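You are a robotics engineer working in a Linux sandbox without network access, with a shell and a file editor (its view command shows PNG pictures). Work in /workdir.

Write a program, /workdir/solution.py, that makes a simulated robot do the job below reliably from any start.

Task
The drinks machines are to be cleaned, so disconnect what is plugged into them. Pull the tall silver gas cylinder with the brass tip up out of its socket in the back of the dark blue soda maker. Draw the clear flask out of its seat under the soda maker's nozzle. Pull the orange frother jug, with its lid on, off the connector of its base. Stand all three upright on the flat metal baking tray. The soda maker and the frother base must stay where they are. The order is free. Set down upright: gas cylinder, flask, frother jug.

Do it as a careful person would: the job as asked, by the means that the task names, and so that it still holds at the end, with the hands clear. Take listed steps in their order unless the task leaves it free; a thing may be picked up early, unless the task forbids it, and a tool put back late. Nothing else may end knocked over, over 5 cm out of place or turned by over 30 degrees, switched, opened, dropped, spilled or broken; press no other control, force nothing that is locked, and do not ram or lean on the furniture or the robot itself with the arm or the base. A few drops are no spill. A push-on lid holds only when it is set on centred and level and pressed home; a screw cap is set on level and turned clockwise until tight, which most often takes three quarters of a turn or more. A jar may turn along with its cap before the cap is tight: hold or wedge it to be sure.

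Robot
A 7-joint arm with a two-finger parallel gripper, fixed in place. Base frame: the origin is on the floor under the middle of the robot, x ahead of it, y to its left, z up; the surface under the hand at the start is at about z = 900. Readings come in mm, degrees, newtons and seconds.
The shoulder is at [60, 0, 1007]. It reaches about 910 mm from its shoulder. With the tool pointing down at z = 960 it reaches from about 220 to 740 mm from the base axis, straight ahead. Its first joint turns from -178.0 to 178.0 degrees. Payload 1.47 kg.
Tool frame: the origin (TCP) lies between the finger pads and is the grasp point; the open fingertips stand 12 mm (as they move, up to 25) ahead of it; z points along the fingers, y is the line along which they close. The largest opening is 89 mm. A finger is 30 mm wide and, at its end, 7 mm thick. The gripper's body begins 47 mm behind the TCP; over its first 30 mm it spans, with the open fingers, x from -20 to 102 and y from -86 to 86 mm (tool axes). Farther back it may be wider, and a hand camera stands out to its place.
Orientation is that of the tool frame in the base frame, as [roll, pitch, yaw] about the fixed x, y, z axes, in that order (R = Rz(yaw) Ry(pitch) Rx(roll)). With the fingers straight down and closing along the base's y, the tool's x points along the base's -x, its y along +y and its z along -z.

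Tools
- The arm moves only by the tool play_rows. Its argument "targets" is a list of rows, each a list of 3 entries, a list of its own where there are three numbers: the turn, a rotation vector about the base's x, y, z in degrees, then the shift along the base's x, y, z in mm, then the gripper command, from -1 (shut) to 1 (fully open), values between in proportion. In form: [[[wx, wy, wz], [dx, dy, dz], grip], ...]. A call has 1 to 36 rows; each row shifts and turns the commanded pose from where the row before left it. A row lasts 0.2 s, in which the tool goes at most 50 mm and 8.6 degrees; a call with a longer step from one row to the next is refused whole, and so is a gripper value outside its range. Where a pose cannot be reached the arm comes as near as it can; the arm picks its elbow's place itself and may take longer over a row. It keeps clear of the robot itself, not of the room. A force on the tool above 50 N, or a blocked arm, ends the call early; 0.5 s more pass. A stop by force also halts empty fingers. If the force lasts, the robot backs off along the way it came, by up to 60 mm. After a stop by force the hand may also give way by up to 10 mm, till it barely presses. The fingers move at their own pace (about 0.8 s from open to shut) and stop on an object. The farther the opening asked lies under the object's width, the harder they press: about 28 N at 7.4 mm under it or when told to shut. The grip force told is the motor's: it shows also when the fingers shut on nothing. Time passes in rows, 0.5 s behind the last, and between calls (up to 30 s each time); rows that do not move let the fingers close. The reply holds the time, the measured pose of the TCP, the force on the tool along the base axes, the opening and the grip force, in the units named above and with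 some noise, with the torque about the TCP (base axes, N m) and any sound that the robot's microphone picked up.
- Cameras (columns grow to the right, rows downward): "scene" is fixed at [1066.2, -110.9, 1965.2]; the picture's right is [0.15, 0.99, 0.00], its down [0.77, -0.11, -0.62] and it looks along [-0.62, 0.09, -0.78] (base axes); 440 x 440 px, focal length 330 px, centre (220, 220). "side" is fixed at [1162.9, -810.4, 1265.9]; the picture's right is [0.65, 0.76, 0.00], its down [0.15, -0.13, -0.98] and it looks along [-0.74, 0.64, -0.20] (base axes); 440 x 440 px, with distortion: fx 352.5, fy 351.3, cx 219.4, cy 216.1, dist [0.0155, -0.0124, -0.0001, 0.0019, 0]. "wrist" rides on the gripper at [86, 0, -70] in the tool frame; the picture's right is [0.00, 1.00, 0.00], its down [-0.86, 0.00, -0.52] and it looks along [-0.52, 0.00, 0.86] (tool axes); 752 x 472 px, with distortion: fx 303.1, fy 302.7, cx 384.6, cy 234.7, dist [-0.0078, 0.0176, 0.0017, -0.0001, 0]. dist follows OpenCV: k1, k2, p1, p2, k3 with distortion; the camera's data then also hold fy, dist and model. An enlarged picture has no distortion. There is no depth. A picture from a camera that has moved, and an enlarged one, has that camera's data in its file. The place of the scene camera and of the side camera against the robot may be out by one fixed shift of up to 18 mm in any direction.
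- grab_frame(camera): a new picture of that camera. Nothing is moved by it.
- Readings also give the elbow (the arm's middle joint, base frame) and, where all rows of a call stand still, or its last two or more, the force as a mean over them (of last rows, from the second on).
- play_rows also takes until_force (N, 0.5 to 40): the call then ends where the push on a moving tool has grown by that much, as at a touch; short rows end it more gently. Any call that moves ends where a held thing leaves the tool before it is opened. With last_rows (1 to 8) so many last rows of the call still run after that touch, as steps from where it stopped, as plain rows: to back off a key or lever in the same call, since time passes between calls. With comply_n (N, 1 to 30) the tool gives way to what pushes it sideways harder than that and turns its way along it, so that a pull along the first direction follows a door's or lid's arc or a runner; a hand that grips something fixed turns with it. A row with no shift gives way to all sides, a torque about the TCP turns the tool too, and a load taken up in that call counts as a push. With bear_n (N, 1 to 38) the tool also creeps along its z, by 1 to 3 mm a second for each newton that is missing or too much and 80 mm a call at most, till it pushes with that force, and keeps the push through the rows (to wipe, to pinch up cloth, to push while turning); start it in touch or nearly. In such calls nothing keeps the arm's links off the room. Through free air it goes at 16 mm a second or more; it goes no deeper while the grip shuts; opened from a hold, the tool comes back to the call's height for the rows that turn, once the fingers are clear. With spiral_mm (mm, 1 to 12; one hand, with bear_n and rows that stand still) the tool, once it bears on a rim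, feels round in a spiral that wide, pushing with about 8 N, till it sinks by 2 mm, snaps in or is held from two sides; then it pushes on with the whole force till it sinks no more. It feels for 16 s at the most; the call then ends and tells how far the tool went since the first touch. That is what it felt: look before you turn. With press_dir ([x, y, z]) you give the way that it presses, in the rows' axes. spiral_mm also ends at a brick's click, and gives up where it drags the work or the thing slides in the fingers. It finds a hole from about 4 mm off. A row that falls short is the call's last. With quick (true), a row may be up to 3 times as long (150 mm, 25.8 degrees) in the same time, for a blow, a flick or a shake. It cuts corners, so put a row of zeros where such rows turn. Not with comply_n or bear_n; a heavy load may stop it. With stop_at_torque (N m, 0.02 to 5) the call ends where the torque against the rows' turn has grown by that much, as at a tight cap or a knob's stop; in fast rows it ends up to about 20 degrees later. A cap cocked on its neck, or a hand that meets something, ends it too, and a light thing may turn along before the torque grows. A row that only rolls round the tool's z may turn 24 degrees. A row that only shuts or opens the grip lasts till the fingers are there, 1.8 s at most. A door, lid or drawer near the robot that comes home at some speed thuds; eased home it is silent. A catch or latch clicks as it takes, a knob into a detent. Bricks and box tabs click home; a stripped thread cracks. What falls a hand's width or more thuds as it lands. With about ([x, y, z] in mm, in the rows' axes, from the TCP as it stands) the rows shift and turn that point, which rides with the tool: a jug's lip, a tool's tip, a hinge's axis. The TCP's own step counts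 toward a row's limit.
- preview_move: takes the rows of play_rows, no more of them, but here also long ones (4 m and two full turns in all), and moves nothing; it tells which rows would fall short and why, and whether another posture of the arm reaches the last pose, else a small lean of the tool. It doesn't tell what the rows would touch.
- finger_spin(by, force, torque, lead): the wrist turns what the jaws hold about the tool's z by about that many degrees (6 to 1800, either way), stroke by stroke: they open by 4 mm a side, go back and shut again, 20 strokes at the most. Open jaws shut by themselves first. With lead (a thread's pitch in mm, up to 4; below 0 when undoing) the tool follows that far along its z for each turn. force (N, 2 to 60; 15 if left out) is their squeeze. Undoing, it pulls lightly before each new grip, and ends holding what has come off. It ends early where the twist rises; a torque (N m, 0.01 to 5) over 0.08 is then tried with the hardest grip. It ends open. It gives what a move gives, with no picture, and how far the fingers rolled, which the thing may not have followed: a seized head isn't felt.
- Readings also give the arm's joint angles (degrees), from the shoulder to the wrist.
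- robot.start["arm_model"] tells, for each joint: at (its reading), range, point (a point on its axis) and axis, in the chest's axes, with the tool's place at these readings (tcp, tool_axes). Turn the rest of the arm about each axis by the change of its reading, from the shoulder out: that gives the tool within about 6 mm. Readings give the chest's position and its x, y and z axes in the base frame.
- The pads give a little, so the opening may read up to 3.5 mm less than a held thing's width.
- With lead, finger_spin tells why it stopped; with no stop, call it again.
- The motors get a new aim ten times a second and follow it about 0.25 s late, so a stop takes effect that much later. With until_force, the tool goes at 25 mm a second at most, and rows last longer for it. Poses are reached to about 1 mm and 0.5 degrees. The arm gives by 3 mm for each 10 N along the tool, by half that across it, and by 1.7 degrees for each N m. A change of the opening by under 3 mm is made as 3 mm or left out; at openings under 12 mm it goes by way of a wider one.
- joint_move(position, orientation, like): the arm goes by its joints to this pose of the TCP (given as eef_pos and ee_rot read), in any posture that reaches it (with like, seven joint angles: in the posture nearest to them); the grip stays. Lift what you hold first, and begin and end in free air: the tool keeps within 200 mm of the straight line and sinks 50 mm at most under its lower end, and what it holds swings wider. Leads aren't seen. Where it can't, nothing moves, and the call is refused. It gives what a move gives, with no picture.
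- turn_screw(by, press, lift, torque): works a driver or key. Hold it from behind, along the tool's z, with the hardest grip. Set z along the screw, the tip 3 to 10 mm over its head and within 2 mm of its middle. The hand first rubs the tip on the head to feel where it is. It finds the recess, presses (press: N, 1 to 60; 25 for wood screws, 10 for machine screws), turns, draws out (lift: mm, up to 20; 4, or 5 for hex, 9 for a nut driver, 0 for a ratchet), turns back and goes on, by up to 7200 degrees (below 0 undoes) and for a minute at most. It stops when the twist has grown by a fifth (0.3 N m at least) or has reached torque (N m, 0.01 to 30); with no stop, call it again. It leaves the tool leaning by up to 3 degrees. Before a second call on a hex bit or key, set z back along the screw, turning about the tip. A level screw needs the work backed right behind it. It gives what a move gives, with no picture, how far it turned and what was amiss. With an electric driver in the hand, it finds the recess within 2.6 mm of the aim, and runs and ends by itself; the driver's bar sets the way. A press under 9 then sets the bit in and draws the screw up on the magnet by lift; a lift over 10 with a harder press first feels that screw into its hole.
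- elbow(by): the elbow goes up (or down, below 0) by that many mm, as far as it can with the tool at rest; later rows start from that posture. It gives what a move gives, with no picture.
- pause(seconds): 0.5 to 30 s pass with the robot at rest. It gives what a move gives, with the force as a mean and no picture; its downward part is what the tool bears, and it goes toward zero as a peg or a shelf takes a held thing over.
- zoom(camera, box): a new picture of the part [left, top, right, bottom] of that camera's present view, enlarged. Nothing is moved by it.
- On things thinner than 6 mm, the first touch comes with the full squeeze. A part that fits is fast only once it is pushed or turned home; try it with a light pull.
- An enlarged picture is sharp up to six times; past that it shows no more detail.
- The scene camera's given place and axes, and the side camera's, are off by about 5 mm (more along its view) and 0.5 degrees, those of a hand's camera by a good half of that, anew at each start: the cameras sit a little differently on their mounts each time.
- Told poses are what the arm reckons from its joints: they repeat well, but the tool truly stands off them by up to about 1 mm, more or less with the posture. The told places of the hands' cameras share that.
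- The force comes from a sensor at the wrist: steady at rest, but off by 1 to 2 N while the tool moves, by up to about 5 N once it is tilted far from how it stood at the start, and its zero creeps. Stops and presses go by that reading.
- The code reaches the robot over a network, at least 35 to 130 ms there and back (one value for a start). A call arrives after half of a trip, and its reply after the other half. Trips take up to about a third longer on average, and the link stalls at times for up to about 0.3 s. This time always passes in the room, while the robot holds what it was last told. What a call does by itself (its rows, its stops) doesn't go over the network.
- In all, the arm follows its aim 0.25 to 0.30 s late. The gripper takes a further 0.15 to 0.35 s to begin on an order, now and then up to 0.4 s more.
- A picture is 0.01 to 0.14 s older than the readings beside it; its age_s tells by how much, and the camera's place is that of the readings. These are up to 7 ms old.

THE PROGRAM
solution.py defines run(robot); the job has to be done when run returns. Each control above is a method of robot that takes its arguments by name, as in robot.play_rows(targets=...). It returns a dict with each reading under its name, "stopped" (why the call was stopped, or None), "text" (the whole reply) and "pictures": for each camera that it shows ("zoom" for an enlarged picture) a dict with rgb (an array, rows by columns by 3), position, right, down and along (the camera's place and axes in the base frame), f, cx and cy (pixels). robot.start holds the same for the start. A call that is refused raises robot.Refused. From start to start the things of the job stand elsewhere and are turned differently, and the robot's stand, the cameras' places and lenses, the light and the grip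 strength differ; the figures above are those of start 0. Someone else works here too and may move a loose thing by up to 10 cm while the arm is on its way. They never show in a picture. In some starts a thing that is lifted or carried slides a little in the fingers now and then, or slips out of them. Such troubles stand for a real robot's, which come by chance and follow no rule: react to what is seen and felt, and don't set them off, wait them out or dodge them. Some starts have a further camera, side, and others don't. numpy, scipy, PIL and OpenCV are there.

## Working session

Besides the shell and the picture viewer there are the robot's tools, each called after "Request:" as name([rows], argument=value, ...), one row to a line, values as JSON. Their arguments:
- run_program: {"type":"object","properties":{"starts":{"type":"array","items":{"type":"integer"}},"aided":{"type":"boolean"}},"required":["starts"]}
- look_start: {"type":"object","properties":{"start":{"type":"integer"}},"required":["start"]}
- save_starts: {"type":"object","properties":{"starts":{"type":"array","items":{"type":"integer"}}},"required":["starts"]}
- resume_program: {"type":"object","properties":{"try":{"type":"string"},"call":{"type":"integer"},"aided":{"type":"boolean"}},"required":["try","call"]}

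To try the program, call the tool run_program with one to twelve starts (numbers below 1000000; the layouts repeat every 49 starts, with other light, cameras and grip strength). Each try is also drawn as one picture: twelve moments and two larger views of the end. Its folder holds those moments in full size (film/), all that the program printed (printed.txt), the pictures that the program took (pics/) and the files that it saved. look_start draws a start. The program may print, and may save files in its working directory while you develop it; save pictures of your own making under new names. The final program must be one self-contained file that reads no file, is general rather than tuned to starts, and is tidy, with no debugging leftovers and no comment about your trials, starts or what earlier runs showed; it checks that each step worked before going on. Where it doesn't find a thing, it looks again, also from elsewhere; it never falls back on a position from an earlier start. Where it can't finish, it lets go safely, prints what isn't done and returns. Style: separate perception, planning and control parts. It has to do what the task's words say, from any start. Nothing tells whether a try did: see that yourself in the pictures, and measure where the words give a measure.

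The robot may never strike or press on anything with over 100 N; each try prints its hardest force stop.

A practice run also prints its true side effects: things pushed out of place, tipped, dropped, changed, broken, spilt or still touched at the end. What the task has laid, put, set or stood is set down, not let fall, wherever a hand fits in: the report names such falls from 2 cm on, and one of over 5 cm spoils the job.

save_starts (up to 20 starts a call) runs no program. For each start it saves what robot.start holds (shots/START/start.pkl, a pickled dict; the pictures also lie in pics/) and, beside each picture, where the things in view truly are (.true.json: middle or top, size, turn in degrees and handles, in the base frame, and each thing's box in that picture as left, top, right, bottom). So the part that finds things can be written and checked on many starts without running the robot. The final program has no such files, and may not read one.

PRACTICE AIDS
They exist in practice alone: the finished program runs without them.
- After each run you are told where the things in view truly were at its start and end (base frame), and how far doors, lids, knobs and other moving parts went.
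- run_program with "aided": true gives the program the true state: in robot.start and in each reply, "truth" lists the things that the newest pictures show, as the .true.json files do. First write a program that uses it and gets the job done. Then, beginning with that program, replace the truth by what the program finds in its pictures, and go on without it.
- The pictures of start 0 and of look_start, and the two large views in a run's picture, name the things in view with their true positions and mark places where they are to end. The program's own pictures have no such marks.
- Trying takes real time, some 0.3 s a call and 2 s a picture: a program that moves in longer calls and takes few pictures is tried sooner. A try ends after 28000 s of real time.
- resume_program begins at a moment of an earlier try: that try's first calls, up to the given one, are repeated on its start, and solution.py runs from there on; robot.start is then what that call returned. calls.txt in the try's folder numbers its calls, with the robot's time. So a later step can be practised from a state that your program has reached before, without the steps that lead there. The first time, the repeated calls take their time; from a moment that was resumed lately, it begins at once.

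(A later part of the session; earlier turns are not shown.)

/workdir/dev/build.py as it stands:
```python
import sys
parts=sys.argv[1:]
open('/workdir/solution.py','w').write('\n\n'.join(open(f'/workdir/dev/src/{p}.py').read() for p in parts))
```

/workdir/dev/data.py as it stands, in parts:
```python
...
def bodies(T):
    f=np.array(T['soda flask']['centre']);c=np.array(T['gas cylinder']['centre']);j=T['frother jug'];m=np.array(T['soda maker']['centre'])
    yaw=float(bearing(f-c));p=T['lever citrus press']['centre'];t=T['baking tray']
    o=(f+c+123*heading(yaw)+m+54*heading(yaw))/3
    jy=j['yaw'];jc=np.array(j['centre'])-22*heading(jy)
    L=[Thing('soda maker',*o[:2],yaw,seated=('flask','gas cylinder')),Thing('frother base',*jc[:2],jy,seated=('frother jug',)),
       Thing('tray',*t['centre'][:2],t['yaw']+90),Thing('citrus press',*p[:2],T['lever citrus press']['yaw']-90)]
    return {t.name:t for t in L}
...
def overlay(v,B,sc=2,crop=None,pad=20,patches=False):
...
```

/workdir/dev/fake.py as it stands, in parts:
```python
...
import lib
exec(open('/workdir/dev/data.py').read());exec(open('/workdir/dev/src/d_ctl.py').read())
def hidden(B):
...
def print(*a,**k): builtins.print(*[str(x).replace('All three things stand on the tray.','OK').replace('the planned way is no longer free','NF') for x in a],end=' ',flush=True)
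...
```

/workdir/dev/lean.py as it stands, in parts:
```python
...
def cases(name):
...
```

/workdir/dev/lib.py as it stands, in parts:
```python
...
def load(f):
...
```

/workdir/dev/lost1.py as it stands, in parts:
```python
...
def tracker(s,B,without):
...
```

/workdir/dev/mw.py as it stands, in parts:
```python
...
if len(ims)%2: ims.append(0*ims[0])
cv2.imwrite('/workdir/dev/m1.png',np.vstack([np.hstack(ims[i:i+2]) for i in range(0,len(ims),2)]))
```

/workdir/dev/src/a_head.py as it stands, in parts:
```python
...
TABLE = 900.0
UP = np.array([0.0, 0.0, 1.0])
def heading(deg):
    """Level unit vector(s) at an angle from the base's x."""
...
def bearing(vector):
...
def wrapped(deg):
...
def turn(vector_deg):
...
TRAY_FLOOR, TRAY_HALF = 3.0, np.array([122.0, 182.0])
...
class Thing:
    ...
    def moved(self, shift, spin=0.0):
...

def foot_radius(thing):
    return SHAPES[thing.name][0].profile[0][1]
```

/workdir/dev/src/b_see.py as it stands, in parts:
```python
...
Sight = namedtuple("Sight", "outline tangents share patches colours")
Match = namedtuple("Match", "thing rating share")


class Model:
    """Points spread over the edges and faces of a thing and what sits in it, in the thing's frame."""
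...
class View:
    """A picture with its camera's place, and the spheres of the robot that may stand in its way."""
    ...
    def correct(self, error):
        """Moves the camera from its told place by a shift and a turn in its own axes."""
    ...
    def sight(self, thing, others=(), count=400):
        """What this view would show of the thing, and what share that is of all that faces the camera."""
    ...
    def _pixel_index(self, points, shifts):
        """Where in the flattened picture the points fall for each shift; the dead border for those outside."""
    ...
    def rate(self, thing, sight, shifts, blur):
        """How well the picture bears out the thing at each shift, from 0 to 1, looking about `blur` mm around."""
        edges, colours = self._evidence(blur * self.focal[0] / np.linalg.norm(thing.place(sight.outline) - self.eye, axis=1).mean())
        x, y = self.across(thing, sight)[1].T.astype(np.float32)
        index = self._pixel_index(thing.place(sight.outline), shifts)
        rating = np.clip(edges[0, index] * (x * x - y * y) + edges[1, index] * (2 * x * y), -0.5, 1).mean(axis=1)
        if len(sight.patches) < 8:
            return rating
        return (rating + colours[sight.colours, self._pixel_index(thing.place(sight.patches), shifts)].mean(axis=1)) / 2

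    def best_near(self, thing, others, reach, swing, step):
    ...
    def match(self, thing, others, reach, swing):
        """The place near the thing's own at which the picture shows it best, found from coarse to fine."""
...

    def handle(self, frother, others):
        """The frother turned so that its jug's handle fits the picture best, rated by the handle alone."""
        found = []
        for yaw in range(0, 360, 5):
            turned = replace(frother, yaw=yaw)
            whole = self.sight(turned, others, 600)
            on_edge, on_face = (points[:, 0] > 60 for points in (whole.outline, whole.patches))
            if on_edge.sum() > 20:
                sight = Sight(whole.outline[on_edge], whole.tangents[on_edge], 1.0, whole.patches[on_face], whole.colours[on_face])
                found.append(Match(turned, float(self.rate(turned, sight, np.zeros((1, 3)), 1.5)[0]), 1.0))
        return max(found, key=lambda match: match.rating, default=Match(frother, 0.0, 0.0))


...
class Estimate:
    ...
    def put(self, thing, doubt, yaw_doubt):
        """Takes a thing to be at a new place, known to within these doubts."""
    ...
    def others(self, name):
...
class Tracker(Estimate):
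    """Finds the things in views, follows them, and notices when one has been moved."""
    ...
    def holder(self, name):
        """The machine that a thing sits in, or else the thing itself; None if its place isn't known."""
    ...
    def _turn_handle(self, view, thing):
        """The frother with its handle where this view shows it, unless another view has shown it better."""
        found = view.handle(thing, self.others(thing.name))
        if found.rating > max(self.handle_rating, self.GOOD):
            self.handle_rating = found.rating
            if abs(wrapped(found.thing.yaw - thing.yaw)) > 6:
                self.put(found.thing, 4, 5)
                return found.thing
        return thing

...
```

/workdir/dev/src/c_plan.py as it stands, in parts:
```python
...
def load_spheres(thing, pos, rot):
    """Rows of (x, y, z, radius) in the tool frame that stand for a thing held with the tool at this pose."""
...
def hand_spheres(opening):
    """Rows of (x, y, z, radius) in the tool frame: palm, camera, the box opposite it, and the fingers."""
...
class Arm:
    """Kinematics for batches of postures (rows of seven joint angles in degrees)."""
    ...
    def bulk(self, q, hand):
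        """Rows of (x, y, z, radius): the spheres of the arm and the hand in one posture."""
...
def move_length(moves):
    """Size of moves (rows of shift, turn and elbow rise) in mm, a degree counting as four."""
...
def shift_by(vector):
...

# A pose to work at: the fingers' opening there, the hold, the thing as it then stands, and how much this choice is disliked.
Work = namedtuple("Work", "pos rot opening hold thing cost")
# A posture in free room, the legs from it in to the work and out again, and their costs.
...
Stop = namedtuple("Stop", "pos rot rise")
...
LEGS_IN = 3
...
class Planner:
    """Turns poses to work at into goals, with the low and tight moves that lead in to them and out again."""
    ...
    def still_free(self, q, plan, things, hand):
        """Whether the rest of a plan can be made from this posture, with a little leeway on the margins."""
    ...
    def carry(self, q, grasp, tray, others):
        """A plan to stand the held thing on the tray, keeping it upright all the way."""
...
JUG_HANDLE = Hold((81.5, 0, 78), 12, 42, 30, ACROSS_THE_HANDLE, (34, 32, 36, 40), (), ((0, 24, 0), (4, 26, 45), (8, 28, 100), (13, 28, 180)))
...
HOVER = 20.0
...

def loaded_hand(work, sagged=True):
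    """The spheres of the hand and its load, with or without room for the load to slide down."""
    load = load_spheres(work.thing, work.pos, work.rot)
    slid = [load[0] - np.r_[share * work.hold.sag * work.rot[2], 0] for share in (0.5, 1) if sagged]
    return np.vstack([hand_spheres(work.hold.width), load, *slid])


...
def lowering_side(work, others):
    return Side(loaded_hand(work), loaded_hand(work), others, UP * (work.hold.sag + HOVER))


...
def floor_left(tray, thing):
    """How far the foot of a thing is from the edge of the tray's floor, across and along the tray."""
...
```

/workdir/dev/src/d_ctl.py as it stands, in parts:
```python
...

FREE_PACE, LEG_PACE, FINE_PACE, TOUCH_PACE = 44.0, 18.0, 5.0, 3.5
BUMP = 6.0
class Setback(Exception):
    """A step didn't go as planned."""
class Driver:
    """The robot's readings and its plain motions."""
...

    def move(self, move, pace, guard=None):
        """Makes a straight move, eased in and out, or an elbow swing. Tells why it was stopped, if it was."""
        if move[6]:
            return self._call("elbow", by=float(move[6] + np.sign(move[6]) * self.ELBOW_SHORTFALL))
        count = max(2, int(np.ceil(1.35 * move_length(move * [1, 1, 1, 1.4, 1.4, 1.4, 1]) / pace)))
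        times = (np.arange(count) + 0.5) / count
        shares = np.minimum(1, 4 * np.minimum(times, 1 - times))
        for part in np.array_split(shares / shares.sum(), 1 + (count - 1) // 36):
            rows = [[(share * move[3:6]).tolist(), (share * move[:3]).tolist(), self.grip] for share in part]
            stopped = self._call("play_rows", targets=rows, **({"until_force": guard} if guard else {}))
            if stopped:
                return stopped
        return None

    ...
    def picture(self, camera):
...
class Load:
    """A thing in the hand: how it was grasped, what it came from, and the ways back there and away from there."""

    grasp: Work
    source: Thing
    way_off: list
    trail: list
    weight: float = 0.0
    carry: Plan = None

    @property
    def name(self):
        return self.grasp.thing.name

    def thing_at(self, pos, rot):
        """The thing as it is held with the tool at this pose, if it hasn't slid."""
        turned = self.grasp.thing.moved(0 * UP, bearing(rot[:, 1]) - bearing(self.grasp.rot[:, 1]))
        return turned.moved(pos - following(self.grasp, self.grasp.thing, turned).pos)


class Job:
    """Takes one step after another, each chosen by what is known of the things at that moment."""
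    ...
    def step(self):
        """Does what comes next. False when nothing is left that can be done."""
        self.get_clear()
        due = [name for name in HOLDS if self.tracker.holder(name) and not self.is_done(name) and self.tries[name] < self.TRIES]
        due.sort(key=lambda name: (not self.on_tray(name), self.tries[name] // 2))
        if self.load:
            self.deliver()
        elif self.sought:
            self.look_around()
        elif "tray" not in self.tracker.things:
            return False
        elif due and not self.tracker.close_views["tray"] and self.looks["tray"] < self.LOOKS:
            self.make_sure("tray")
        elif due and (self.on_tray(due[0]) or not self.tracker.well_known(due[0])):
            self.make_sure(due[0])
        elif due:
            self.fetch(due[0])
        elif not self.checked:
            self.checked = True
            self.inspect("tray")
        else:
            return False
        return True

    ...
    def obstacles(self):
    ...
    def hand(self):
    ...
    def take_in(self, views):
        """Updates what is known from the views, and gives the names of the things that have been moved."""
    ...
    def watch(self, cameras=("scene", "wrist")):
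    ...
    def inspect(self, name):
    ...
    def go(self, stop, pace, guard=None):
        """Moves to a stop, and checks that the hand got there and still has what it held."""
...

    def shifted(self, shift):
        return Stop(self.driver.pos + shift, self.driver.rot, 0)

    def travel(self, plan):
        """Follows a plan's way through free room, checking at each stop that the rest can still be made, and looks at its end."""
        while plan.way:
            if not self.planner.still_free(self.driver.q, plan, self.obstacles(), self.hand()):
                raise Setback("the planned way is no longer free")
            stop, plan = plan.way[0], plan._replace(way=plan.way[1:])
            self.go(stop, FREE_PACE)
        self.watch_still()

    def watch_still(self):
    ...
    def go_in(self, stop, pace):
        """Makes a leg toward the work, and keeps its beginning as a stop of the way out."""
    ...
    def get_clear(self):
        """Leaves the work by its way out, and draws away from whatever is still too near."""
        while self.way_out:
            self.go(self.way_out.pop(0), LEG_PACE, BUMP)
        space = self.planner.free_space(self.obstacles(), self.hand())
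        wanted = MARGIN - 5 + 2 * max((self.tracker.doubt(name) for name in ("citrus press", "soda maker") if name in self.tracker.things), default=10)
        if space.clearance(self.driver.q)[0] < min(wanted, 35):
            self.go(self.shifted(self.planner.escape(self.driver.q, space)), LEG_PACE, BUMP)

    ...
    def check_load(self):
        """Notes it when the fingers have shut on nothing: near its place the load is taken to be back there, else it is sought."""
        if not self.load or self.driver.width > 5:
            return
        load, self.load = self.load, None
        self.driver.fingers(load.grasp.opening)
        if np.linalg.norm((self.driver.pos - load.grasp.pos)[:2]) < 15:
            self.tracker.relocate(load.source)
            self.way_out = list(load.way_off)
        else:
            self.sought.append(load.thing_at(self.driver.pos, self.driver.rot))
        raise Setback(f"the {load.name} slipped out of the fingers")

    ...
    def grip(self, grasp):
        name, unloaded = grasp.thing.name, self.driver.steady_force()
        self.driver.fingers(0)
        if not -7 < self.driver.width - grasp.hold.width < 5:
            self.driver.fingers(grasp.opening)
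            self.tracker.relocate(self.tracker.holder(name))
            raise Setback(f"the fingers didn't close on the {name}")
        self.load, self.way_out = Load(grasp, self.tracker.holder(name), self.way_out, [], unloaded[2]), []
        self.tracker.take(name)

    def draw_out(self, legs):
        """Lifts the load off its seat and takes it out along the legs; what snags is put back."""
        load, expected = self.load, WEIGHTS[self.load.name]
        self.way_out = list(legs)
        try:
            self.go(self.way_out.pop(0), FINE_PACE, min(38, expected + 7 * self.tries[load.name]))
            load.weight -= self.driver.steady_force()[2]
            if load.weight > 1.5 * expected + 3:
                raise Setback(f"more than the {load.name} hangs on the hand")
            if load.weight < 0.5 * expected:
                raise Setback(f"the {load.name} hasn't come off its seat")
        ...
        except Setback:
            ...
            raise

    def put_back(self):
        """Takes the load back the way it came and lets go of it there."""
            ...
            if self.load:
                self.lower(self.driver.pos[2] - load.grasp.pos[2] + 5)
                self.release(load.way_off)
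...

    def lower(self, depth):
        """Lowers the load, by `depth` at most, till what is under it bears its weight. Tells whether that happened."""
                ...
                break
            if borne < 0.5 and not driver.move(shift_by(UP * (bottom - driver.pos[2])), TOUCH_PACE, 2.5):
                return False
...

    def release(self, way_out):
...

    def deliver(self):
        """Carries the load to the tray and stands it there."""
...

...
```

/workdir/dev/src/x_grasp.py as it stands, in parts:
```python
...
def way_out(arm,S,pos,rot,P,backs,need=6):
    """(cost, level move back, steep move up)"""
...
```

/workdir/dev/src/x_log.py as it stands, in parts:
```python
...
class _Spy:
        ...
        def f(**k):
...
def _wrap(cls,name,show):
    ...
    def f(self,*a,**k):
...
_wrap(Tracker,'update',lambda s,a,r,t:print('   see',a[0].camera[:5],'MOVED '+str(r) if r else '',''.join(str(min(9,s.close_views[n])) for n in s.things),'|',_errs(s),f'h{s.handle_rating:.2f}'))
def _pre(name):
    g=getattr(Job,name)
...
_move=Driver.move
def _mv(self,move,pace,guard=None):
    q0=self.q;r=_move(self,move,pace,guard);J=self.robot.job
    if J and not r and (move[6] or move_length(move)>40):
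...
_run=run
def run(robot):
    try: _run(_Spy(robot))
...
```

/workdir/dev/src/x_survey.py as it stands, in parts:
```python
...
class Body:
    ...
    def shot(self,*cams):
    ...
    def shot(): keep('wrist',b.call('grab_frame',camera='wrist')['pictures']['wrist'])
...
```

```bash
cd /workdir && cat > dev/shot.py <<'E'
import sys; sys.path.insert(0,'/workdir/dev')
exec(open('/workdir/dev/data.py').read())
def shots(run): return pickle.load(open(f'/workdir/runs/{run}/data.pkl','rb'))
def view_of(s):
    v=View(s['camera'],{**s['picture'],'rgb':cv2.imdecode(s['picture']['rgb'],1)},s['spheres']);v.correct(s['errors'][s['camera']]);return v
def state(s): return {t[0]:Thing(*t) for t in s['state']}
E
cat > /tmp/a.py <<'E'
exec(open('/workdir/dev/shot.py').read())
D=shots('022_start51');S=[s for s in D['shots'] if s['camera']=='wrist' and s['n']==17][0]
v=view_of(S);B=state(S);f=B['frother base']
a=overlay(v,{'f':f},1);b=overlay(v,{'f':replace(f,yaw=f.yaw+59)},1)
for yaw in range(60,180,5):
    t=replace(f,yaw=yaw);w=v.sight(t,[o for o in B.values() if o is not f],600);e,p=(x[:,0]>60 for x in (w.outline,w.patches))
    r=v.rate(t,Sight(w.outline[e],w.tangents[e],1,w.patches[p],w.colours[p]),np.zeros((1,3)),1.5)[0] if e.sum()>3 else 0
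    print(yaw,e.sum(),p.sum(),round(float(r),2),end='; ')
D=shots('022_start67');S=[s for s in D['shots'] if s['camera']=='scene'][-1];v=view_of(S);B=state(S);c=B['gas cylinder']
O=[o for o in B.values() if o is not c]
print();print(v.match(c,O,30,5),v.match(c,O,130,24))
x=overlay(v,{'c':c},5,'c',60);y=overlay(v,{'c':v.match(c,O,130,24).thing},5,'c',60)
x,y=(cv2.resize(i,(376,472)) for i in (x,y))
cv2.imwrite('/workdir/dev/m1.png',np.vstack([np.hstack([a,x]),np.hstack([b,y])]))
E
python3 /tmp/a.py
```

```text
60 54 2 0.02; 65 56 2 -0.06; 70 55 3 -0.15; 75 56 3 -0.17; 80 56 3 0.05; 85 51 3 0.37; 90 43 3 0.72; 95 29 2 0.39; 100 23 2 0.09; 105 11 3 0.03; 110 8 2 0.23; 115 8 3 -0.34; 120 14 3 -0.37; 125 33 3 -0.06; 130 40 3 -0.01; 135 50 3 0.06; 140 46 2 0.4; 145 40 1 0.77; 150 22 1 0.78; 155 0 0 0.0; 160 0 0 0.0; 165 0 0 0.0; 170 1 0 0.0; 175 9 1 -0.04; 
Match(thing=Thing(name='gas cylinder', x=np.float64(501.31525190132913), y=np.float64(-278.1422807650533), yaw=np.float64(70.09210889910082), foot=np.float64(903.0), seated=()), rating=0.40700317028373684, share=np.float64(0.9182389937106918)) Match(thing=Thing(name='gas cylinder', x=np.float64(547.3152519013291), y=np.float64(-292.1422807650533), yaw=np.float64(79.69210889910082), foot=np.float64(903.0), seated=()), rating=0.5595913701174118, share=np.float64(0.7664670658682635))
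```

View /workdir/dev/m1.png

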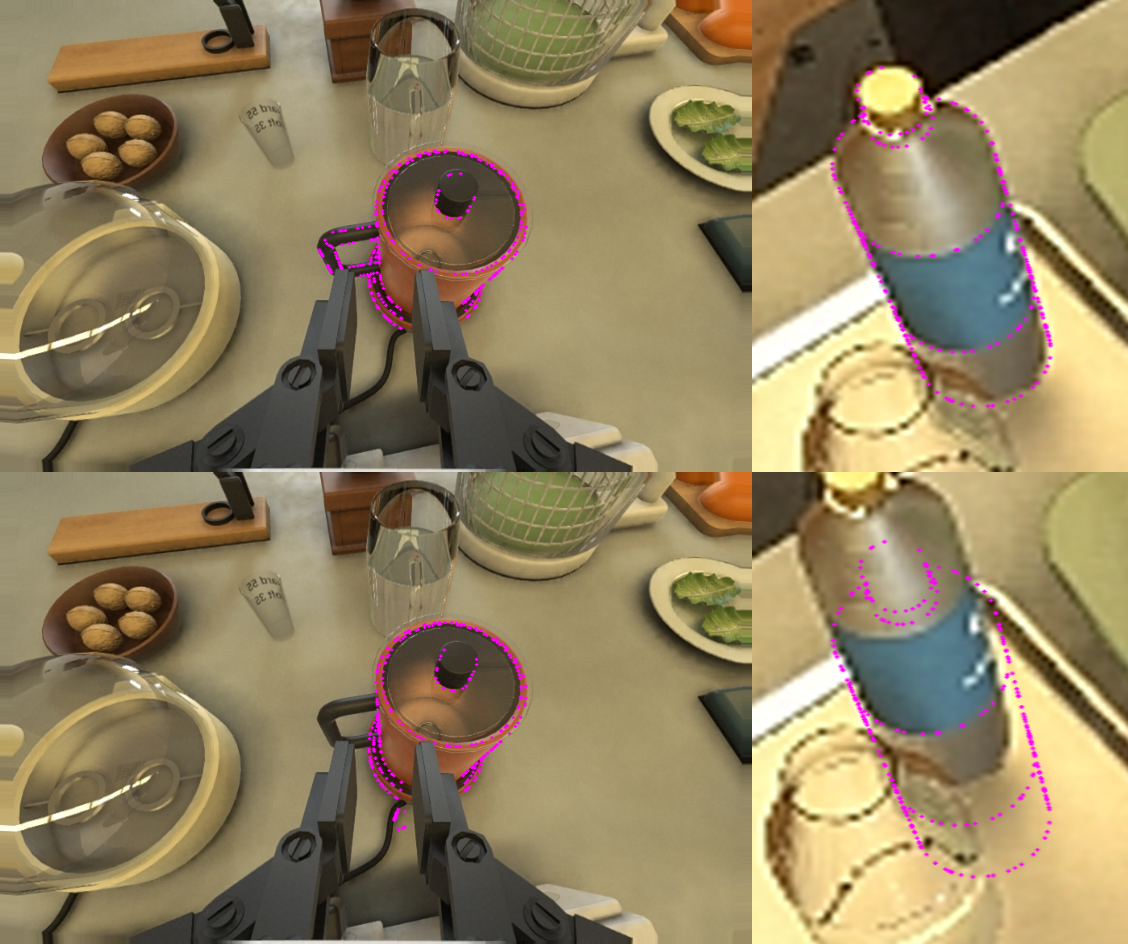

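```bash
cd /workdir && cat > /tmp/a.py <<'E'
exec(open('/workdir/dev/shot.py').read())
for run in ('022_start67','022_start66'):
  D=shots(run)
  for S in [s for s in D['shots'] if s['camera']=='scene'][-2:]:
    v=view_of(S);B=state(S);c=B['gas cylinder']
    O=[o for o in B.values() if o is not c]
    for t in (v.match(c,O,30,5).thing,v.match(c,O,130,24).thing):
        s=v.sight(t,O,200);z=np.zeros((1,3))
        print(run,round(t.x),round(t.y),len(s.outline),len(s.patches),v.rate(t,s,z,1),v.rate(t,s._replace(patches=s.patches[:0]),z,1),round(s.share,2))
E
python3 /tmp/a.py
```

```text
022_start67 500 -278 146 11 [0.44] [0.73] 0.92
022_start67 502 -278 140 11 [0.4] [0.75] 0.9
022_start67 501 -278 144 10 [0.41] [0.72] 0.91
022_start67 547 -292 127 7 [0.53] [0.53] 0.76
022_start66 397 -283 100 8 [0.37] [0.59] 0.61
022_start66 397 -283 97 7 [0.63] [0.63] 0.6
022_start66 399 -279 95 9 [0.32] [0.54] 0.58
022_start66 399 -283 96 11 [0.31] [0.56] 0.59
```

```bash
cd /workdir && cp -r dev/src dev/src_bak5 && python3 - <<'E'
import re
def sub(f,a,b,n=1):
    s=open(f).read();assert s.count(a)==n,(f,a,s.count(a));open(f,'w').write(s.replace(a,b))
H,S,P,C=(f'dev/src/{x}.py' for x in ('a_head','b_see','c_plan','d_ctl'))
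sub(H,'''def foot_radius(thing):''','''class Leaning:
    """A thing that has swung about a pivot, its top toward a level direction."""

    def __init__(self, thing, pivot, toward, lean):
        self.name, self.seated, self.upright = thing.name, thing.seated, thing
        self.pivot, self.axes = pivot, turn(lean * np.cross(UP, toward))

    def place(self, local):
        return (self.upright.place(local) - self.pivot) @ self.axes.T + self.pivot

    def local(self, points):
        return self.upright.local((points - self.pivot) @ self.axes + self.pivot)


def foot_radius(thing):''')
sub(S,'''Match = namedtuple("Match", "thing rating share")
''','''Match = namedtuple("Match", "thing rating share")
# A held thing as it would be if it were turned upright about the fingers, and how far it leans.
Hang = namedtuple("Hang", "thing rating lean")
''')
sub(S,'''        if len(sight.patches) < 8:
            return rating
        return (rating + colours[sight.colours, self._pixel_index(thing.place(sight.patches), shifts)].mean(axis=1)) / 2
''','''        fits = colours[sight.colours, self._pixel_index(thing.place(sight.patches), shifts)]
        return rating + (fits - rating[:, None]).sum(axis=1) / (2 * max(len(sight.patches), 24))
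''')
sub(S,'''    def handle(self, frother, others):
        """The frother turned so that its jug's handle fits the picture best, rated by the handle alone."""
''','''    def handle(self, frother, others, favour):
        """The frother turned so that its jug's handle fits the picture best, with some favour for its present turn."""
''')
sub(S,'''        return max(found, key=lambda match: match.rating, default=Match(frother, 0.0, 0.0))
''','''        return max(found, key=lambda match: match.rating + favour * (abs(wrapped(match.thing.yaw - frother.yaw)) < 8),
                   default=Match(frother, 0.0, 0.0))

    def _hangs(self, jug, pivot, ahead, leans, yaws, step):
        """The fits of a jug that is held at a pivot, at each lean and yaw, and slid in the fingers by a few steps."""
        line = step * np.arange(-3, 4)
        shifts = np.array([a * ahead + b * UP for a, b in product(line, line)])
        for lean, yaw in product(leans, yaws):
            upright = jug.moved(pivot - replace(jug, yaw=yaw).place(jug.local(pivot)), yaw - jug.yaw)
            leaning = Leaning(upright, pivot, ahead, lean)
            sight = self.sight(leaning, (), 200)
            ratings = self.rate(leaning, sight, shifts, step / 2) if len(sight.outline) > 15 else np.zeros(1)
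            yield Hang(upright.moved(shifts[np.argmax(ratings)] @ leaning.axes), float(ratings.max()), lean)

    def hang(self, jug, pivot, ahead):
        """How the jug hangs from fingers that point `ahead`: its handle can roll between them and swing as on a hinge."""
        yaws, near = bearing(-ahead) + np.arange(-105, 106, 15), np.arange(-2, 3)
        found = sorted(self._hangs(jug, pivot, ahead, range(-30, 81, 10), yaws, 6), key=lambda hang: -hang.rating)[:3]
        for step in (3, 1.5):
            found = [max(self._hangs(thing, pivot, ahead, lean + step * near, thing.yaw + step * near, step), key=lambda hang: hang.rating)
                     for thing, _, lean in found]
        return max(found, key=lambda hang: hang.rating)
''')
sub(S,'''found = view.handle(thing, self.others(thing.name))''','''found = view.handle(thing, self.others(thing.name), 0.2 * (self.handle_rating > self.PLAIN_HANDLE))''')
sub(P,'''# A pose to work at: the fingers' opening there, the hold, the thing as it then stands, and how much this choice is disliked.
Work = namedtuple("Work", "pos rot opening hold thing cost")''','''# A pose to work at: the fingers' opening there, the hold, the thing as it then stands, how much this choice is disliked,
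# and how far the thing leans away from the fingers while it hangs free.
Work = namedtuple("Work", "pos rot opening hold thing cost lean", defaults=[0.0])''')
sub(P,'''def loaded_hand(work, sagged=True):
    """The spheres of the hand and its load, with or without room for the load to slide down."""
    load = load_spheres(work.thing, work.pos, work.rot)
    slid = [load[0] - np.r_[share * work.hold.sag * work.rot[2], 0] for share in (0.5, 1) if sagged]
    return np.vstack([hand_spheres(work.hold.width), load, *slid])
''','''def hanging(work):
    return Leaning(work.thing, work.thing.place(work.hold.point), heading(bearing(work.rot[:, 2])), work.lean)


def loaded_hand(work, sagged=True):
    """The spheres of the hand and its load, with or without room for the load to slide down."""
    load = load_spheres(hanging(work), work.pos, work.rot)
    slid = [load[0] - np.r_[share * work.hold.sag * work.rot[2], 0] for share in (0.5, 1) if sagged]
    righted = [load_spheres(work.thing, work.pos, work.rot)] if work.lean else []
    return np.vstack([hand_spheres(work.hold.width), load, *slid, *righted])


def righting(work):
    """Shifts of the tool from the work's pose, from where its load first touches down till that has rolled upright on its rim."""
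    ahead, leans = heading(bearing(work.rot[:, 2])), np.linspace(work.lean, 0, 1 + int(np.ceil(abs(work.lean) / 12)))
    lever = work.thing.place(work.hold.point) - work.thing.origin - np.sign(work.lean) * foot_radius(work.thing) * ahead
    return turn(leans[:, None] * np.cross(UP, ahead)) @ lever - lever
''')
sub(P,'''others, UP * (work.hold.sag + HOVER))''','''others, righting(work)[0] + UP * (work.hold.sag + HOVER))''')
# control
sub(C,'''    def move(self, move, pace, guard=None):
        """Makes a straight move, eased in and out, or an elbow swing. Tells why it was stopped, if it was."""
''','''    def move(self, move, pace, **feel):
        """Makes a straight move, eased in and out, or an elbow swing. Tells why it was stopped, if it was."""
''')
sub(C,'''targets=rows, **({"until_force": guard} if guard else {}))''','''targets=rows, **feel)''')
sub(C,'''        if self.load:
            self.load.trail.append(Stop(driver.pos, driver.rot, -stop.rise))
        stopped = driver.move(move, pace, guard) if stop.rise or move_length(move) > 3 else None
''','''        feel = {"until_force": guard} if guard else {}
        stopped = driver.move(move, pace, **feel) if stop.rise or move_length(move) > 3 else None
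''')
sub(C,'''    def shifted(self, shift):''','''    def go_on(self, stop, pace, guard=None):
        """Moves to a stop, and notes the way back for the load."""
        if self.load:
            self.load.trail.append(Stop(self.driver.pos, self.driver.rot, -stop.rise))
        self.go(stop, pace, guard)

    def shifted(self, shift):''')
sub(C,'''            self.go(stop, FREE_PACE)''','''            self.go_on(stop, FREE_PACE)''')
sub(C,'''            self.go(self.way_out.pop(0), FINE_PACE, min(''','''            self.go_on(self.way_out.pop(0), FINE_PACE, min(''')
sub(C,'''            self.go(self.way_out.pop(0), LEG_PACE, BUMP)
            self.go(self.way_out.pop(0), LEG_PACE)
''','''            self.go_on(self.way_out.pop(0), LEG_PACE, BUMP)
            self.go_on(self.way_out.pop(0), LEG_PACE)
''')
sub(C,'''    grasp: Work
    source: Thing
    way_off: list
    trail: list
    weight: float = 0.0
''','''    grasp: Work
    source: Thing
    taken_at: np.ndarray
    way_off: list
    trail: list
    weight: float = 0.0
    attempts: int = 0
''')
sub(C,'''(self.driver.pos - load.grasp.pos)[:2]''','''(self.driver.pos - load.taken_at)[:2]''')
sub(C,'''Load(grasp, self.tracker.holder(name), self.way_out, [], unloaded[2])''','''Load(grasp, self.tracker.holder(name), grasp.pos, self.way_out, [], unloaded[2])''')
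sub(C,'''self.lower(self.driver.pos[2] - load.grasp.pos[2] + 5)''','''self.lower(self.driver.pos[2] - load.taken_at[2] + 5)''')
sub(C,'''TOUCH_PACE, 2.5):''','''TOUCH_PACE, until_force=2.5):''')
s=open(C).read();a=s.index('    def deliver(self):');b=s.index('def run(robot):')
s=s[:a]+'''    def check_hang(self):
        """Looks how the jug hangs in the fingers, and takes it as it is if it has swung."""
        driver, grasp = self.driver, self.load.grasp
        view = View("wrist", driver.picture("wrist"), self.arm.bulk(driver.q, hand_spheres(grasp.hold.width)))
        view.correct(self.tracker.errors["wrist"])
        before = self.load.thing_at(driver.pos, driver.rot)
        pivot = before.place(grasp.hold.point)
        jug, rating, lean = view.hang(before, pivot, heading(bearing(driver.rot[:, 2])))
        if rating > Tracker.FAIR and (abs(lean - grasp.lean) > 15 or abs(wrapped(jug.yaw - before.yaw)) > 20):
            hold = grasp.hold._replace(point=jug.local(pivot))
            self.load.grasp = grasp._replace(pos=driver.pos, rot=driver.rot, hold=hold, thing=jug, lean=lean)
            raise Setback("the frother jug has swung in the fingers")

    def deliver(self):
        """Carries the load to the tray and stands it there, or takes it back after several attempts."""
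        load, tray = self.load, self.tracker.things["tray"]
        plan, load.carry = load.carry, None
        load.attempts += 1
        if load.attempts > self.TRIES:
            self.tries[load.name] += 3
            return self.put_back()
        if not plan or not self.planner.still_free(self.driver.q, plan, self.obstacles(), self.hand()) or floor_left(tray, plan.work.thing).min() < 12:
            self.planner.variety = max(1, load.attempts - 1)
            plan = self.planner.carry(self.driver.q, load.grasp, tray, self.obstacles())
        if not plan:
            raise Setback(f"no way found to bring the {load.name} to the tray")
        self.travel(plan)
        for leg in plan.legs[:LEGS_IN - 1]:
            if load.name == "frother jug":
                self.check_hang()
            self.go_in(leg, LEG_PACE)
        self.set_down(plan)

    def set_down(self, plan):
        """Lowers the load onto the tray, rolls it upright there if it leans, and lets go."""
        load, arc = self.load, righting(plan.work)
        self.way_out.insert(0, self.shifted(0))
        touched = self.lower(self.driver.pos[2] - plan.work.pos[2] - arc[0, 2] + 8)
        self.check_load()
        if not touched:
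            raise Setback(f"the {load.name} didn't touch down on the tray's floor")
        for shift in np.diff(arc, axis=0):
            if stopped := self.driver.move(shift_by(shift), TOUCH_PACE, bear_n=3, press_dir=[0, 0, -1]):
                raise Setback(stopped.split(";")[0])
        self.watch_still()
        thing = replace(load.thing_at(self.driver.pos, self.driver.rot), foot=TABLE + TRAY_FLOOR)
        if floor_left(self.tracker.things["tray"], thing).min() < 3:
            raise Setback("the tray isn't where it was taken to be")
        lift = self.driver.pos - plan.work.pos
        self.release([leg._replace(pos=leg.pos + lift) for leg in plan.legs[LEGS_IN:]])
        self.tracker.put(thing, 7, 8)
        self.get_clear()
        self.watch()

    def let_go_safely(self):
        for _ in range(4):
            try:
                self.get_clear()
                if self.load:
                    self.put_back()
                return self.get_clear()
            except Setback as setback:
                print(f"Setback: {setback}.")


'''+s[b:]
open(C,'w').write(s)
L='dev/src/x_log.py'
sub(L,'''def _mv(self,move,pace,guard=None):
    q0=self.q;r=_move(self,move,pace,guard)''','''def _mv(self,move,pace,**k):
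    q0=self.q;r=_move(self,move,pace,**k)''')
sub(L,'''def _pre(name):''','''_wrap(View,'hang',lambda s,a,r,t:print(f'   HANG lean {r.lean:.0f} spin {wrapped(r.thing.yaw-a[0].yaw):.0f} grip {r.thing.local(a[1]).round()} r{r.rating:.2f} {t:.1f}s'))
def _pre(name):''')
E
cat > dev/lean2.py <<'E'
import sys; sys.path.insert(0,'/workdir/dev')
exec(open('/workdir/dev/lean.py').read().split("if __name__=='__main__':\n    name")[0])
for r,v,t,point,rot,T in cases('frother jug'):
    t0=time.time();p=t.place(point);h=v.hang(t,p,heading(bearing(rot[:,2])))
    print(f"{r[1:3]}/{r[9:]} T{T.get('tilt')} {h.lean:.0f},{wrapped(h.thing.yaw-t.yaw):.0f} {h.thing.local(p).round().astype(int).tolist()} {h.rating:.2f};",end=' ',flush=True)
print(f'{time.time()-t0:.1f}s')
E
python3 dev/lean2.py
```

```text
19/1 T0 -3,-5 [82, 15, 86] 0.57; 19/10 T1 1,-0 [81, 7, 78] 0.53; 19/3 T3 -2,-4 [81, 17, 89] 0.56; 19/7 T2 2,-0 [82, 8, 86] 0.56; 19/9 T9 10,-4 [82, 20, 79] 0.57; 20/0 T9 9,4 [83, 7, 85] 0.58; 20/11 T0 0,-8 [81, 15, 81] 0.51; 20/13 T1 -4,-8 [81, 15, 82] 0.57; 20/14 T16 16,18 [86, 11, 82] 0.66; 20/15 T7 8,2 [83, 8, 80] 0.60; 20/16 T1 -4,-6 [81, 12, 81] 0.56; 20/17 T12 12,8 [85, 14, 83] 0.65; 20/18 T3 -3,-6 [81, 16, 84] 0.59; 20/19 T12 12,4 [84, 11, 83] 0.51; 20/2 T0 2,3 [81, 2, 79] 0.59; 20/20 T6 6,0 [81, 15, 86] 0.54; 20/6 T1 1,-3 [81, 12, 87] 0.53; 21/10 T0 -4,-5 [81, 15, 85] 0.58; 21/15 T8 16,-8 [81, 15, 84] 0.51; 21/19 T4 6,-2 [81, 1, 73] 0.58; 21/21 T14 14,8 [83, 6, 79] 0.61; 21/24 T6 8,-3 [81, 15, 81] 0.59; 21/25 T9 8,0 [82, 3, 78] 0.63; 21/26 T4 3,-4 [81, 2, 75] 0.62; 21/27 T1 1,-12 [80, 16, 73] 0.54; 21/28 T1 -2,-11 [81, 14, 78] 0.55; 21/29 T0 2,-13 [81, 11, 79] 0.55; 21/5 T7 7,4 [82, 2, 79] 0.58; 22/50 T1 -2,-0 [81, 0, 77] 0.61; 22/51 T13 12,6 [81, -1, 78] 0.62; 22/53 T61 63,83 [93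, 0, 70] 0.60; 22/55 T12 13,8 [81, 0, 77] 0.67; 22/56 T0 0,-12 [81, 15, 76] 0.58; 22/58 T0 2,-12 [81, 20, 79] 0.54; 22/60 T10 12,-0 [82, 2, 74] 0.66; 22/62 T1 0,-1 [80, -3, 73] 0.60; 22/63 T9 8,1 [82, 6, 77] 0.51; 22/66 T1 -3,-14 [81, 16, 78] 0.59; 22/67 T0 -1,-5 [81, 4, 73] 0.54; 22/71 T0 0,-11 [81, 16, 76] 0.57; 0.8s
```

```bash
cd /workdir && python3 - <<'E'
def sub(f,a,b,n=1):
    s=open(f).read();assert s.count(a)==n,(f,a,s.count(a));open(f,'w').write(s.replace(a,b))
sub('dev/src/d_ctl.py','(abs(lean - grasp.lean) > 15 or abs(wrapped(jug.yaw - before.yaw)) > 20)','(abs(lean - grasp.lean) > 18 or np.linalg.norm((jug.origin - before.origin)[:2]) > 30)')
E
sed -n 26,33p runs/022_start53/calls.txt | cut -c1-150
cat > dev/mkresume.py <<'E'
exec(open('/workdir/dev/shot.py').read())
import base64
D=shots('022_start53');S=[s for s in D['shots'] if s['n']==31][0]
st={k:v for k,v in D['start'].items() if k in('arm_model','chest position')}
blob=base64.b64encode(pickle.dumps((st,S['state'],S['errors'],S['cov'])))
open('/workdir/dev/src/x_resume.py','w').write(f'''
import base64
_st,_state,_errors,_cov=pickle.loads(base64.b64decode({blob!r}))
def _init(self,robot):
    self.driver,self.arm,self.rng=Driver(robot),Arm(_st),np.random.default_rng(0)
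    self.tracker,self.planner=Tracker(),Planner(self.arm,self.rng);robot.job=self
    self.load,self.way_out,self.sought=None,[],[]
    self.tries,self.looks,self.viewpoints,self.checked=Counter(),Counter(),[],False
    self.cameras=['scene','wrist'];t=self.tracker;t.things={{x[0]:Thing(*x) for x in _state}};t.errors=_errors;t.covariance=_cov;t.close_views['tray']=2;self.take_in([])
    d=self.driver;d.grip=-1.0;jug=Thing('frother jug',0,0,bearing(d.rot[:,2])+97,0);jug=jug.moved(d.pos+4*d.rot[:,2]-jug.place(JUG_HANDLE.point))
    self.load=Load(Work(d.pos,d.rot,26,JUG_HANDLE,jug,0),t.things['frother base'],np.array([555,580,1004.]),[],[],3.9)
    self.STEPS=4
Job.__init__=_init
Job.fetch=Job.make_sure=lambda s,n:s.inspect('tray')
''')
E
python3 dev/mkresume.py && python3 dev/build.py a_head b_see c_plan d_ctl x_log x_resume
```

```text
26 96.5 s play_rows
27 99.3 s play_rows
28 105.3 s play_rows
29 108.8 s play_rows
30 108.9 s grab_frame
31 109.0 s grab_frame
32 115.9 s play_rows
33 121.9 s play_rows
```

Request:
resume_program(try="022_start53", call=31, aided=true)

```text
start 53: the program ran to its end; ended at 176 s after 38 calls; force stops 0; side effects: frother jug tipped; picture: runs/023_start53/film.png
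truly, at the start (base frame, mm): gas cylinder middle [640.0, 326.0, 1073.0], turned -77.0 degrees; baking tray middle [570.0, -408.0, 909.0], turned -90.0 degrees; soda flask middle [521.0, 298.0, 1028.0], turned -77.0 degrees; frother jug middle [560.0, 522.0, 987.0], turned 90.0 degrees; soda maker middle [573.0, 310.0, 1075.0], turned -77.0 degrees; milk frother base middle [577.0, 500.0, 915.0], turned 90.0 degrees; gas key middle [521.0, 298.0, 1228.0], slid to -0.0 (shut 0.0, open 3.0); soda maker head middle [524.0, 298.0, 1197.0], slid to 0.4 (shut 0.0, open 30.0); frother lid middle [560.0, 500.0, 1057.0], turned 90.0 degrees; citrus press lever middle [472.0, -71.0, 1428.0], turned to -0.0 degrees (shut 0.0, open 105.0); citrus press ram middle [550.0, -120.0, 1209.0], slid to -0.0 (shut 0.0, open 85.0); lever citrus press middle [535.0, -120.0, 1095.0], turned 90.0 degrees; lettuce heart leaf middle [640.0, 85.0, 911.0], turned 90.0 degrees; salad plate middle [670.0, 85.0, 910.0], turned 90.0 degrees
truly, at the end (base frame, mm): gas cylinder middle [640.0, 326.0, 1073.0], turned -77.0 degrees; baking tray middle [569.0, -408.0, 909.0], turned -90.0 degrees; soda flask middle [521.0, 298.0, 1028.0], turned -77.0 degrees; frother jug middle [596.0, -419.0, 939.0], turned 75.0 degrees; soda maker middle [573.0, 310.0, 1075.0], turned -77.0 degrees; milk frother base middle [577.0, 500.0, 915.0], turned 90.0 degrees; lever citrus press middle [535.0, -120.0, 1095.0], turned 90.0 degrees; citrus press ram middle [550.0, -120.0, 1209.0], slid to -0.0 (shut 0.0, open 85.0); frother lid middle [659.0, -456.0, 952.0], turned 73.0 degrees; juice glass middle [740.0, -190.0, 945.0], turned 180.0 degrees; dinner fork middle [510.0, -657.0, 901.0], turned -89.0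 degrees; juice glass middle [730.0, -80.0, 945.0], turned 180.0 degrees; citrus press lever middle [472.0, -71.0, 1428.0], turned to -0.0 degrees (shut 0.0, open 105.0); orange half middle [855.0, -146.0, 932.0], turned -86.0 degrees
truly, parts that move: gas key slides from 0 (shut) to 3 (open) mm: -0 at the start, -0 to -0 on the way, -0 at the end; soda maker head slides from 0 (shut) to 30 (open) mm: 0.4 at the start, 0.4 to 0.4 on the way, 0.4 at the end; citrus press lever turns from 0 (shut) to 105 (open) degrees: -0 at the start, -0 to -0 on the way, -0 at the end; citrus press ram slides from 0 (shut) to 85 (open) mm: -0 at the start, -0 to -0 on the way, -0 at the end; frother key slides from 0 (shut) to 3 (open) mm: -0 at the start, -0 to -0 on the way, -0 at the end; egg boiler switch turns from -8 (shut) to 8 (open) degrees: -8 at the start, -8 to -8 on the way, -8 at the end
```

```bash
cd /workdir && grep -v "see " runs/023_start53/printed.txt | cut -c1-200 | head -70
```

```text
== deliver [241s]
  PLAN 48 goals m [ 582. -451.  983.] az-37 p32 o26 c8 0s
 #1 rows3 [-39   8 -58] [ 0  0 10]  t112.5 [581.7, -451.8, 1129.9] F [-0.2, 0.1, -3.6] T [0.08, 0.13, -0.02] w 12.0 28.2  
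   HELD [ 26.  -0. -66.] tilt 62 yaw 180
   HELD [ 26.  -0. -66.] tilt 62 yaw 179
   HANG lean 63 spin 83 grip [89. -0. 70.] r0.61 0.8s
Setback: the frother jug has swung in the fingers.
 #5 rows6 [13  1 74] [0 0 0]  t118.1 [595.7, -450.2, 1203.7] F [0.0, 0.1, -3.8] T [0.06, 0.12, -0.02] w 12.0 27.5  
== deliver [284s]
  PLAN 33 goals m [ 455. -496.  975.] az-18 p32 o26 c8 0s
 #6 rows4 [-20 -80 -28] [ 0  0 20]  t121.7 [575.7, -530.3, 1175.2] F [0.0, 0.2, -3.5] T [0.01, 0.14, -0.03] w 12.0 28.2  
   HELD [ 26.   1. -66.] tilt 61 yaw -176
   HELD [ 26.   1. -66.] tilt 61 yaw -176
   HANG lean 62 spin 1 grip [91. -0. 72.] r0.56 0.8s
 #10 rows6 [  9  -6 -69] [0 0 0]  t126.7 [583.8, -536.7, 1106.6] F [-0.1, -0.1, -3.4] T [0.04, 0.17, 0.0] w 12.0 28.0  
   HELD [ 27.   2. -66.] tilt 61 yaw -176
   HELD [ 26.   2. -66.] tilt 61 yaw -176
   HANG lean 62 spin 1 grip [94. -0. 71.] r0.53 0.9s
== lower [333s]
 #14 pause  t129.6 [583.7, -536.7, 1107.0] F [-0.1, 0.0, -3.5] T [0.03, 0.15, -0.01] w 12.0 28.3  
 #15 rows23 [  0   0 -58] [0 0 0]  t134.0 [583.7, -537.7, 1057.2] F [-0.1, 0.2, -2.9] T [0.08, 0.11, 0.0] w 12.0 27.4 STOP stopped in row 19: the force on the tool changed by as much as was asked; the
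 #16 rows2 [ 0  0 -1] [0 0 0]  t135.0 [583.0, -537.1, 1057.1] F [0.3, 0.1, -1.3] T [-0.01, 0.06, -0.03] w 12.0 27.2  
 #17 pause  t136.1 [582.9, -537.1, 1057.1] F [0.4, 0.0, -0.1] T [0.0, 0.06, -0.01] w 12.0 28.2  
 #18 rows2 [ 0  0 -1] [0 0 0]  t137.2 [582.9, -537.0, 1057.0] F [0.4, 0.1, 2.1] T [0.0, 0.08, -0.02] w 12.0 28.3  
 #19 pause  t138.3 [582.9, -536.9, 1057.0] F [0.5, 0.0, 2.9] T [-0.01, 0.07, -0.03] w 12.0 27.9  
 #20 rows11 [-26   8  -2] [0 0 0]  t141.1 [557.1, -528.7, 1057.1] F [1.3, -0.2, 0.6] T [-0.03, -0.05, -0.02] w 12.0 28.4  
 #21 rows11 [-26   8  -7] [0 0 0]  t143.9 [531.1, -520.9, 1057.1] F [0.8, 0.2, -0.7] T [0.01, -0.01, -0.04] w 12.0 27.8  
 #22 rows11 [-24   8 -12] [0 0 0]  t146.8 [507.4, -513.3, 1057.0] F [1.6, 0.0, 1.3] T [0.0, -0.13, -0.02] w 12.0 28.0  
 #23 rows11 [-21   7 -16] [0 0 0]  t149.6 [486.1, -507.0, 1057.0] F [1.7, -0.3, 1.6] T [-0.03, -0.11, -0.02] w 12.0 27.6  
 #24 rows11 [-18   6 -20] [0 0 0]  t152.4 [467.8, -500.9, 1057.4] F [1.6, -0.3, 2.8] T [-0.04, -0.13, -0.01] w 12.0 27.4  
 #25 rows11 [-14   5 -23] [0 0 0]  t155.3 [453.8, -497.2, 1057.5] F [2.0, -0.7, 2.6] T [-0.11, -0.24, -0.01] w 12.0 28.2  
   HELD [ 34.  -3. -64.] tilt 54 yaw 175
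 #28 rows3 [0 0 0] [0 0 0]  t159.2 [454.0, -497.3, 1057.6] F [0.2, -0.3, 0.1] T [0.03, 0.03, -0.01] w 25.9 0.1  
 #29 rows4 [-34  11  22] [0 1 0]  t161.5 [419.2, -485.5, 1078.1] F [0.0, 0.1, 0.3] T [0.01, 0.04, -0.02] w 25.9 0.0  
 #30 rows2 [ 1 -1 22] [0 0 0]  t163.0 [420.7, -486.6, 1099.7] F [0.1, -0.2, 0.3] T [0.02, 0.06, 0.01] w 25.9 0.0  
== inspect tray [467s]
  PLAN 80 goals m  0s
 #33 rows30 [ 45 125  78] [-90  34 144]  t171.1 [465.0, -361.1, 1178.4] F [0.1, -0.4, 0.1] T [0.05, 0.01, 0.01] w 25.9 0.1  
== inspect tray [490s]
  PLAN 72 goals m  1s
 #36 rows6 [ 68  10 -37] [  3   3 -33]  t175.5 [533.5, -350.4, 1141.7] F [0.0, -0.2, 0.1] T [0.03, 0.0, 0.01] w 25.9 0.0  
Not done: frother jug, flask, gas cylinder not stood on the tray.
END 505s                                                                                                                                                                                                
```

View /workdir/runs/023_start53/film.png

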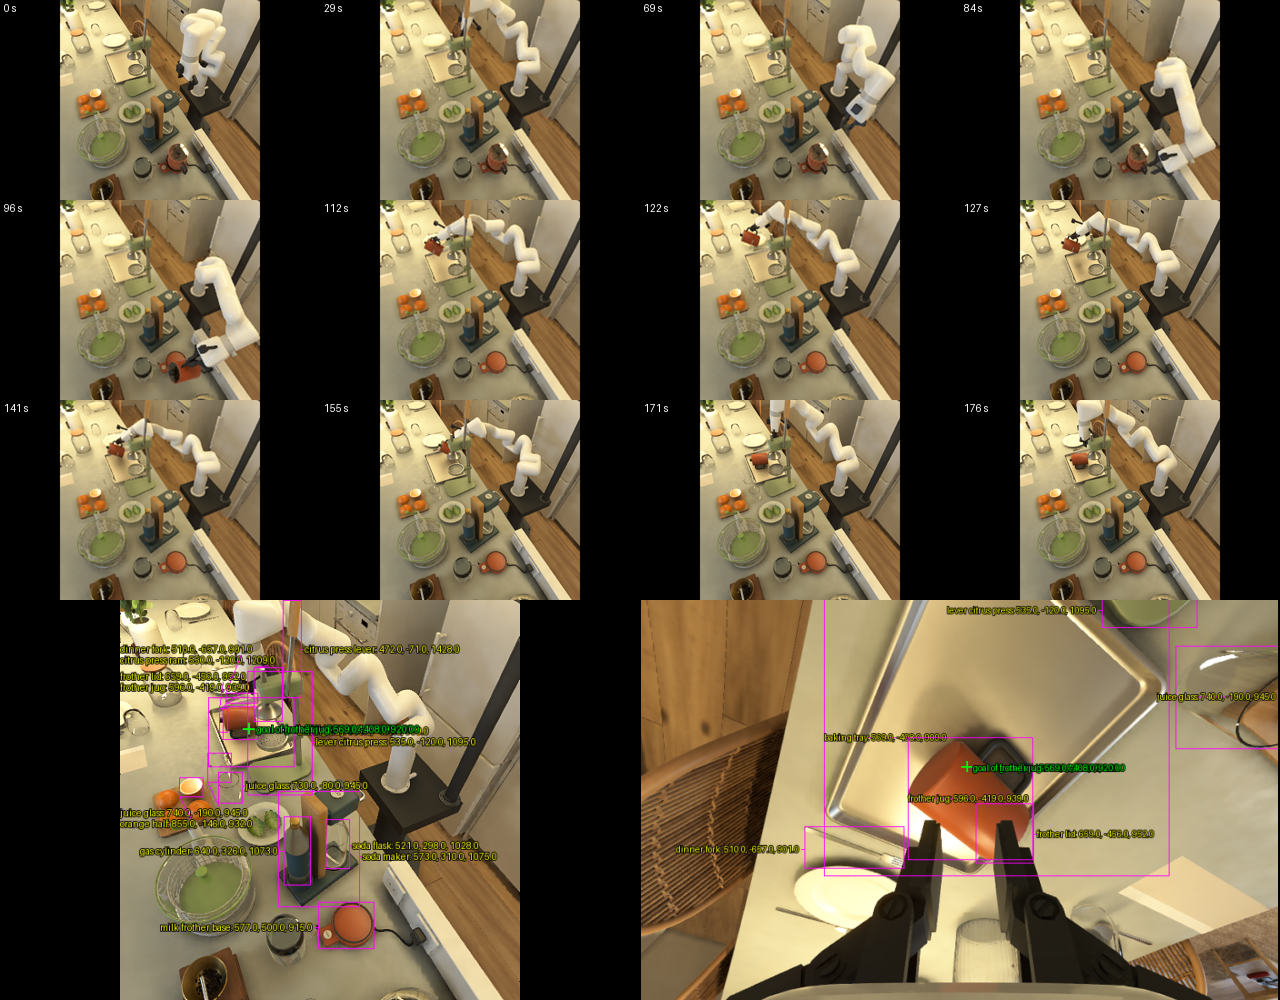

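```bash
cd /workdir && python3 - <<'E'
def sub(f,a,b,n=1):
    s=open(f).read();assert s.count(a)==n,(f,a,s.count(a));open(f,'w').write(s.replace(a,b))
C='dev/src/d_ctl.py'
sub(C,'''        for shift in np.diff(arc, axis=0):
            if stopped := self.driver.move(shift_by(shift), TOUCH_PACE, bear_n=3, press_dir=[0, 0, -1]):
                raise Setback(stopped.split(";")[0])
        self.watch_still()
''','''        if plan.work.lean:
            self.roll_upright(arc)
        self.watch_still()
''')
sub(C,'''    def let_go_safely(self):''','''    def roll_upright(self, arc):
        """Presses a leaning load onto its rim and draws it along the arc, and checks by the hand's height that it stands."""
        upright_height = self.driver.pos[2] - arc[0, 2]
        for shift in [0 * UP, *np.diff(arc, axis=0), 0 * UP]:
            if stopped := self.driver.move(shift_by(shift), ROLL_PACE, bear_n=15, press_dir=[0, 0, -1]):
                raise Setback(stopped.split(";")[0])
        if self.driver.pos[2] > upright_height + 18:
            raise Setback(f"the {self.load.name} hasn't rolled upright")

    def let_go_safely(self):''')
sub(C,'''FREE_PACE, LEG_PACE, FINE_PACE, TOUCH_PACE = 44.0, 18.0, 5.0, 3.5''','''FREE_PACE, LEG_PACE, FINE_PACE, TOUCH_PACE, ROLL_PACE = 44.0, 18.0, 5.0, 3.5, 2.0''')
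E
python3 dev/build.py a_head b_see c_plan d_ctl x_log x_resume
```

```text
(no output)
```

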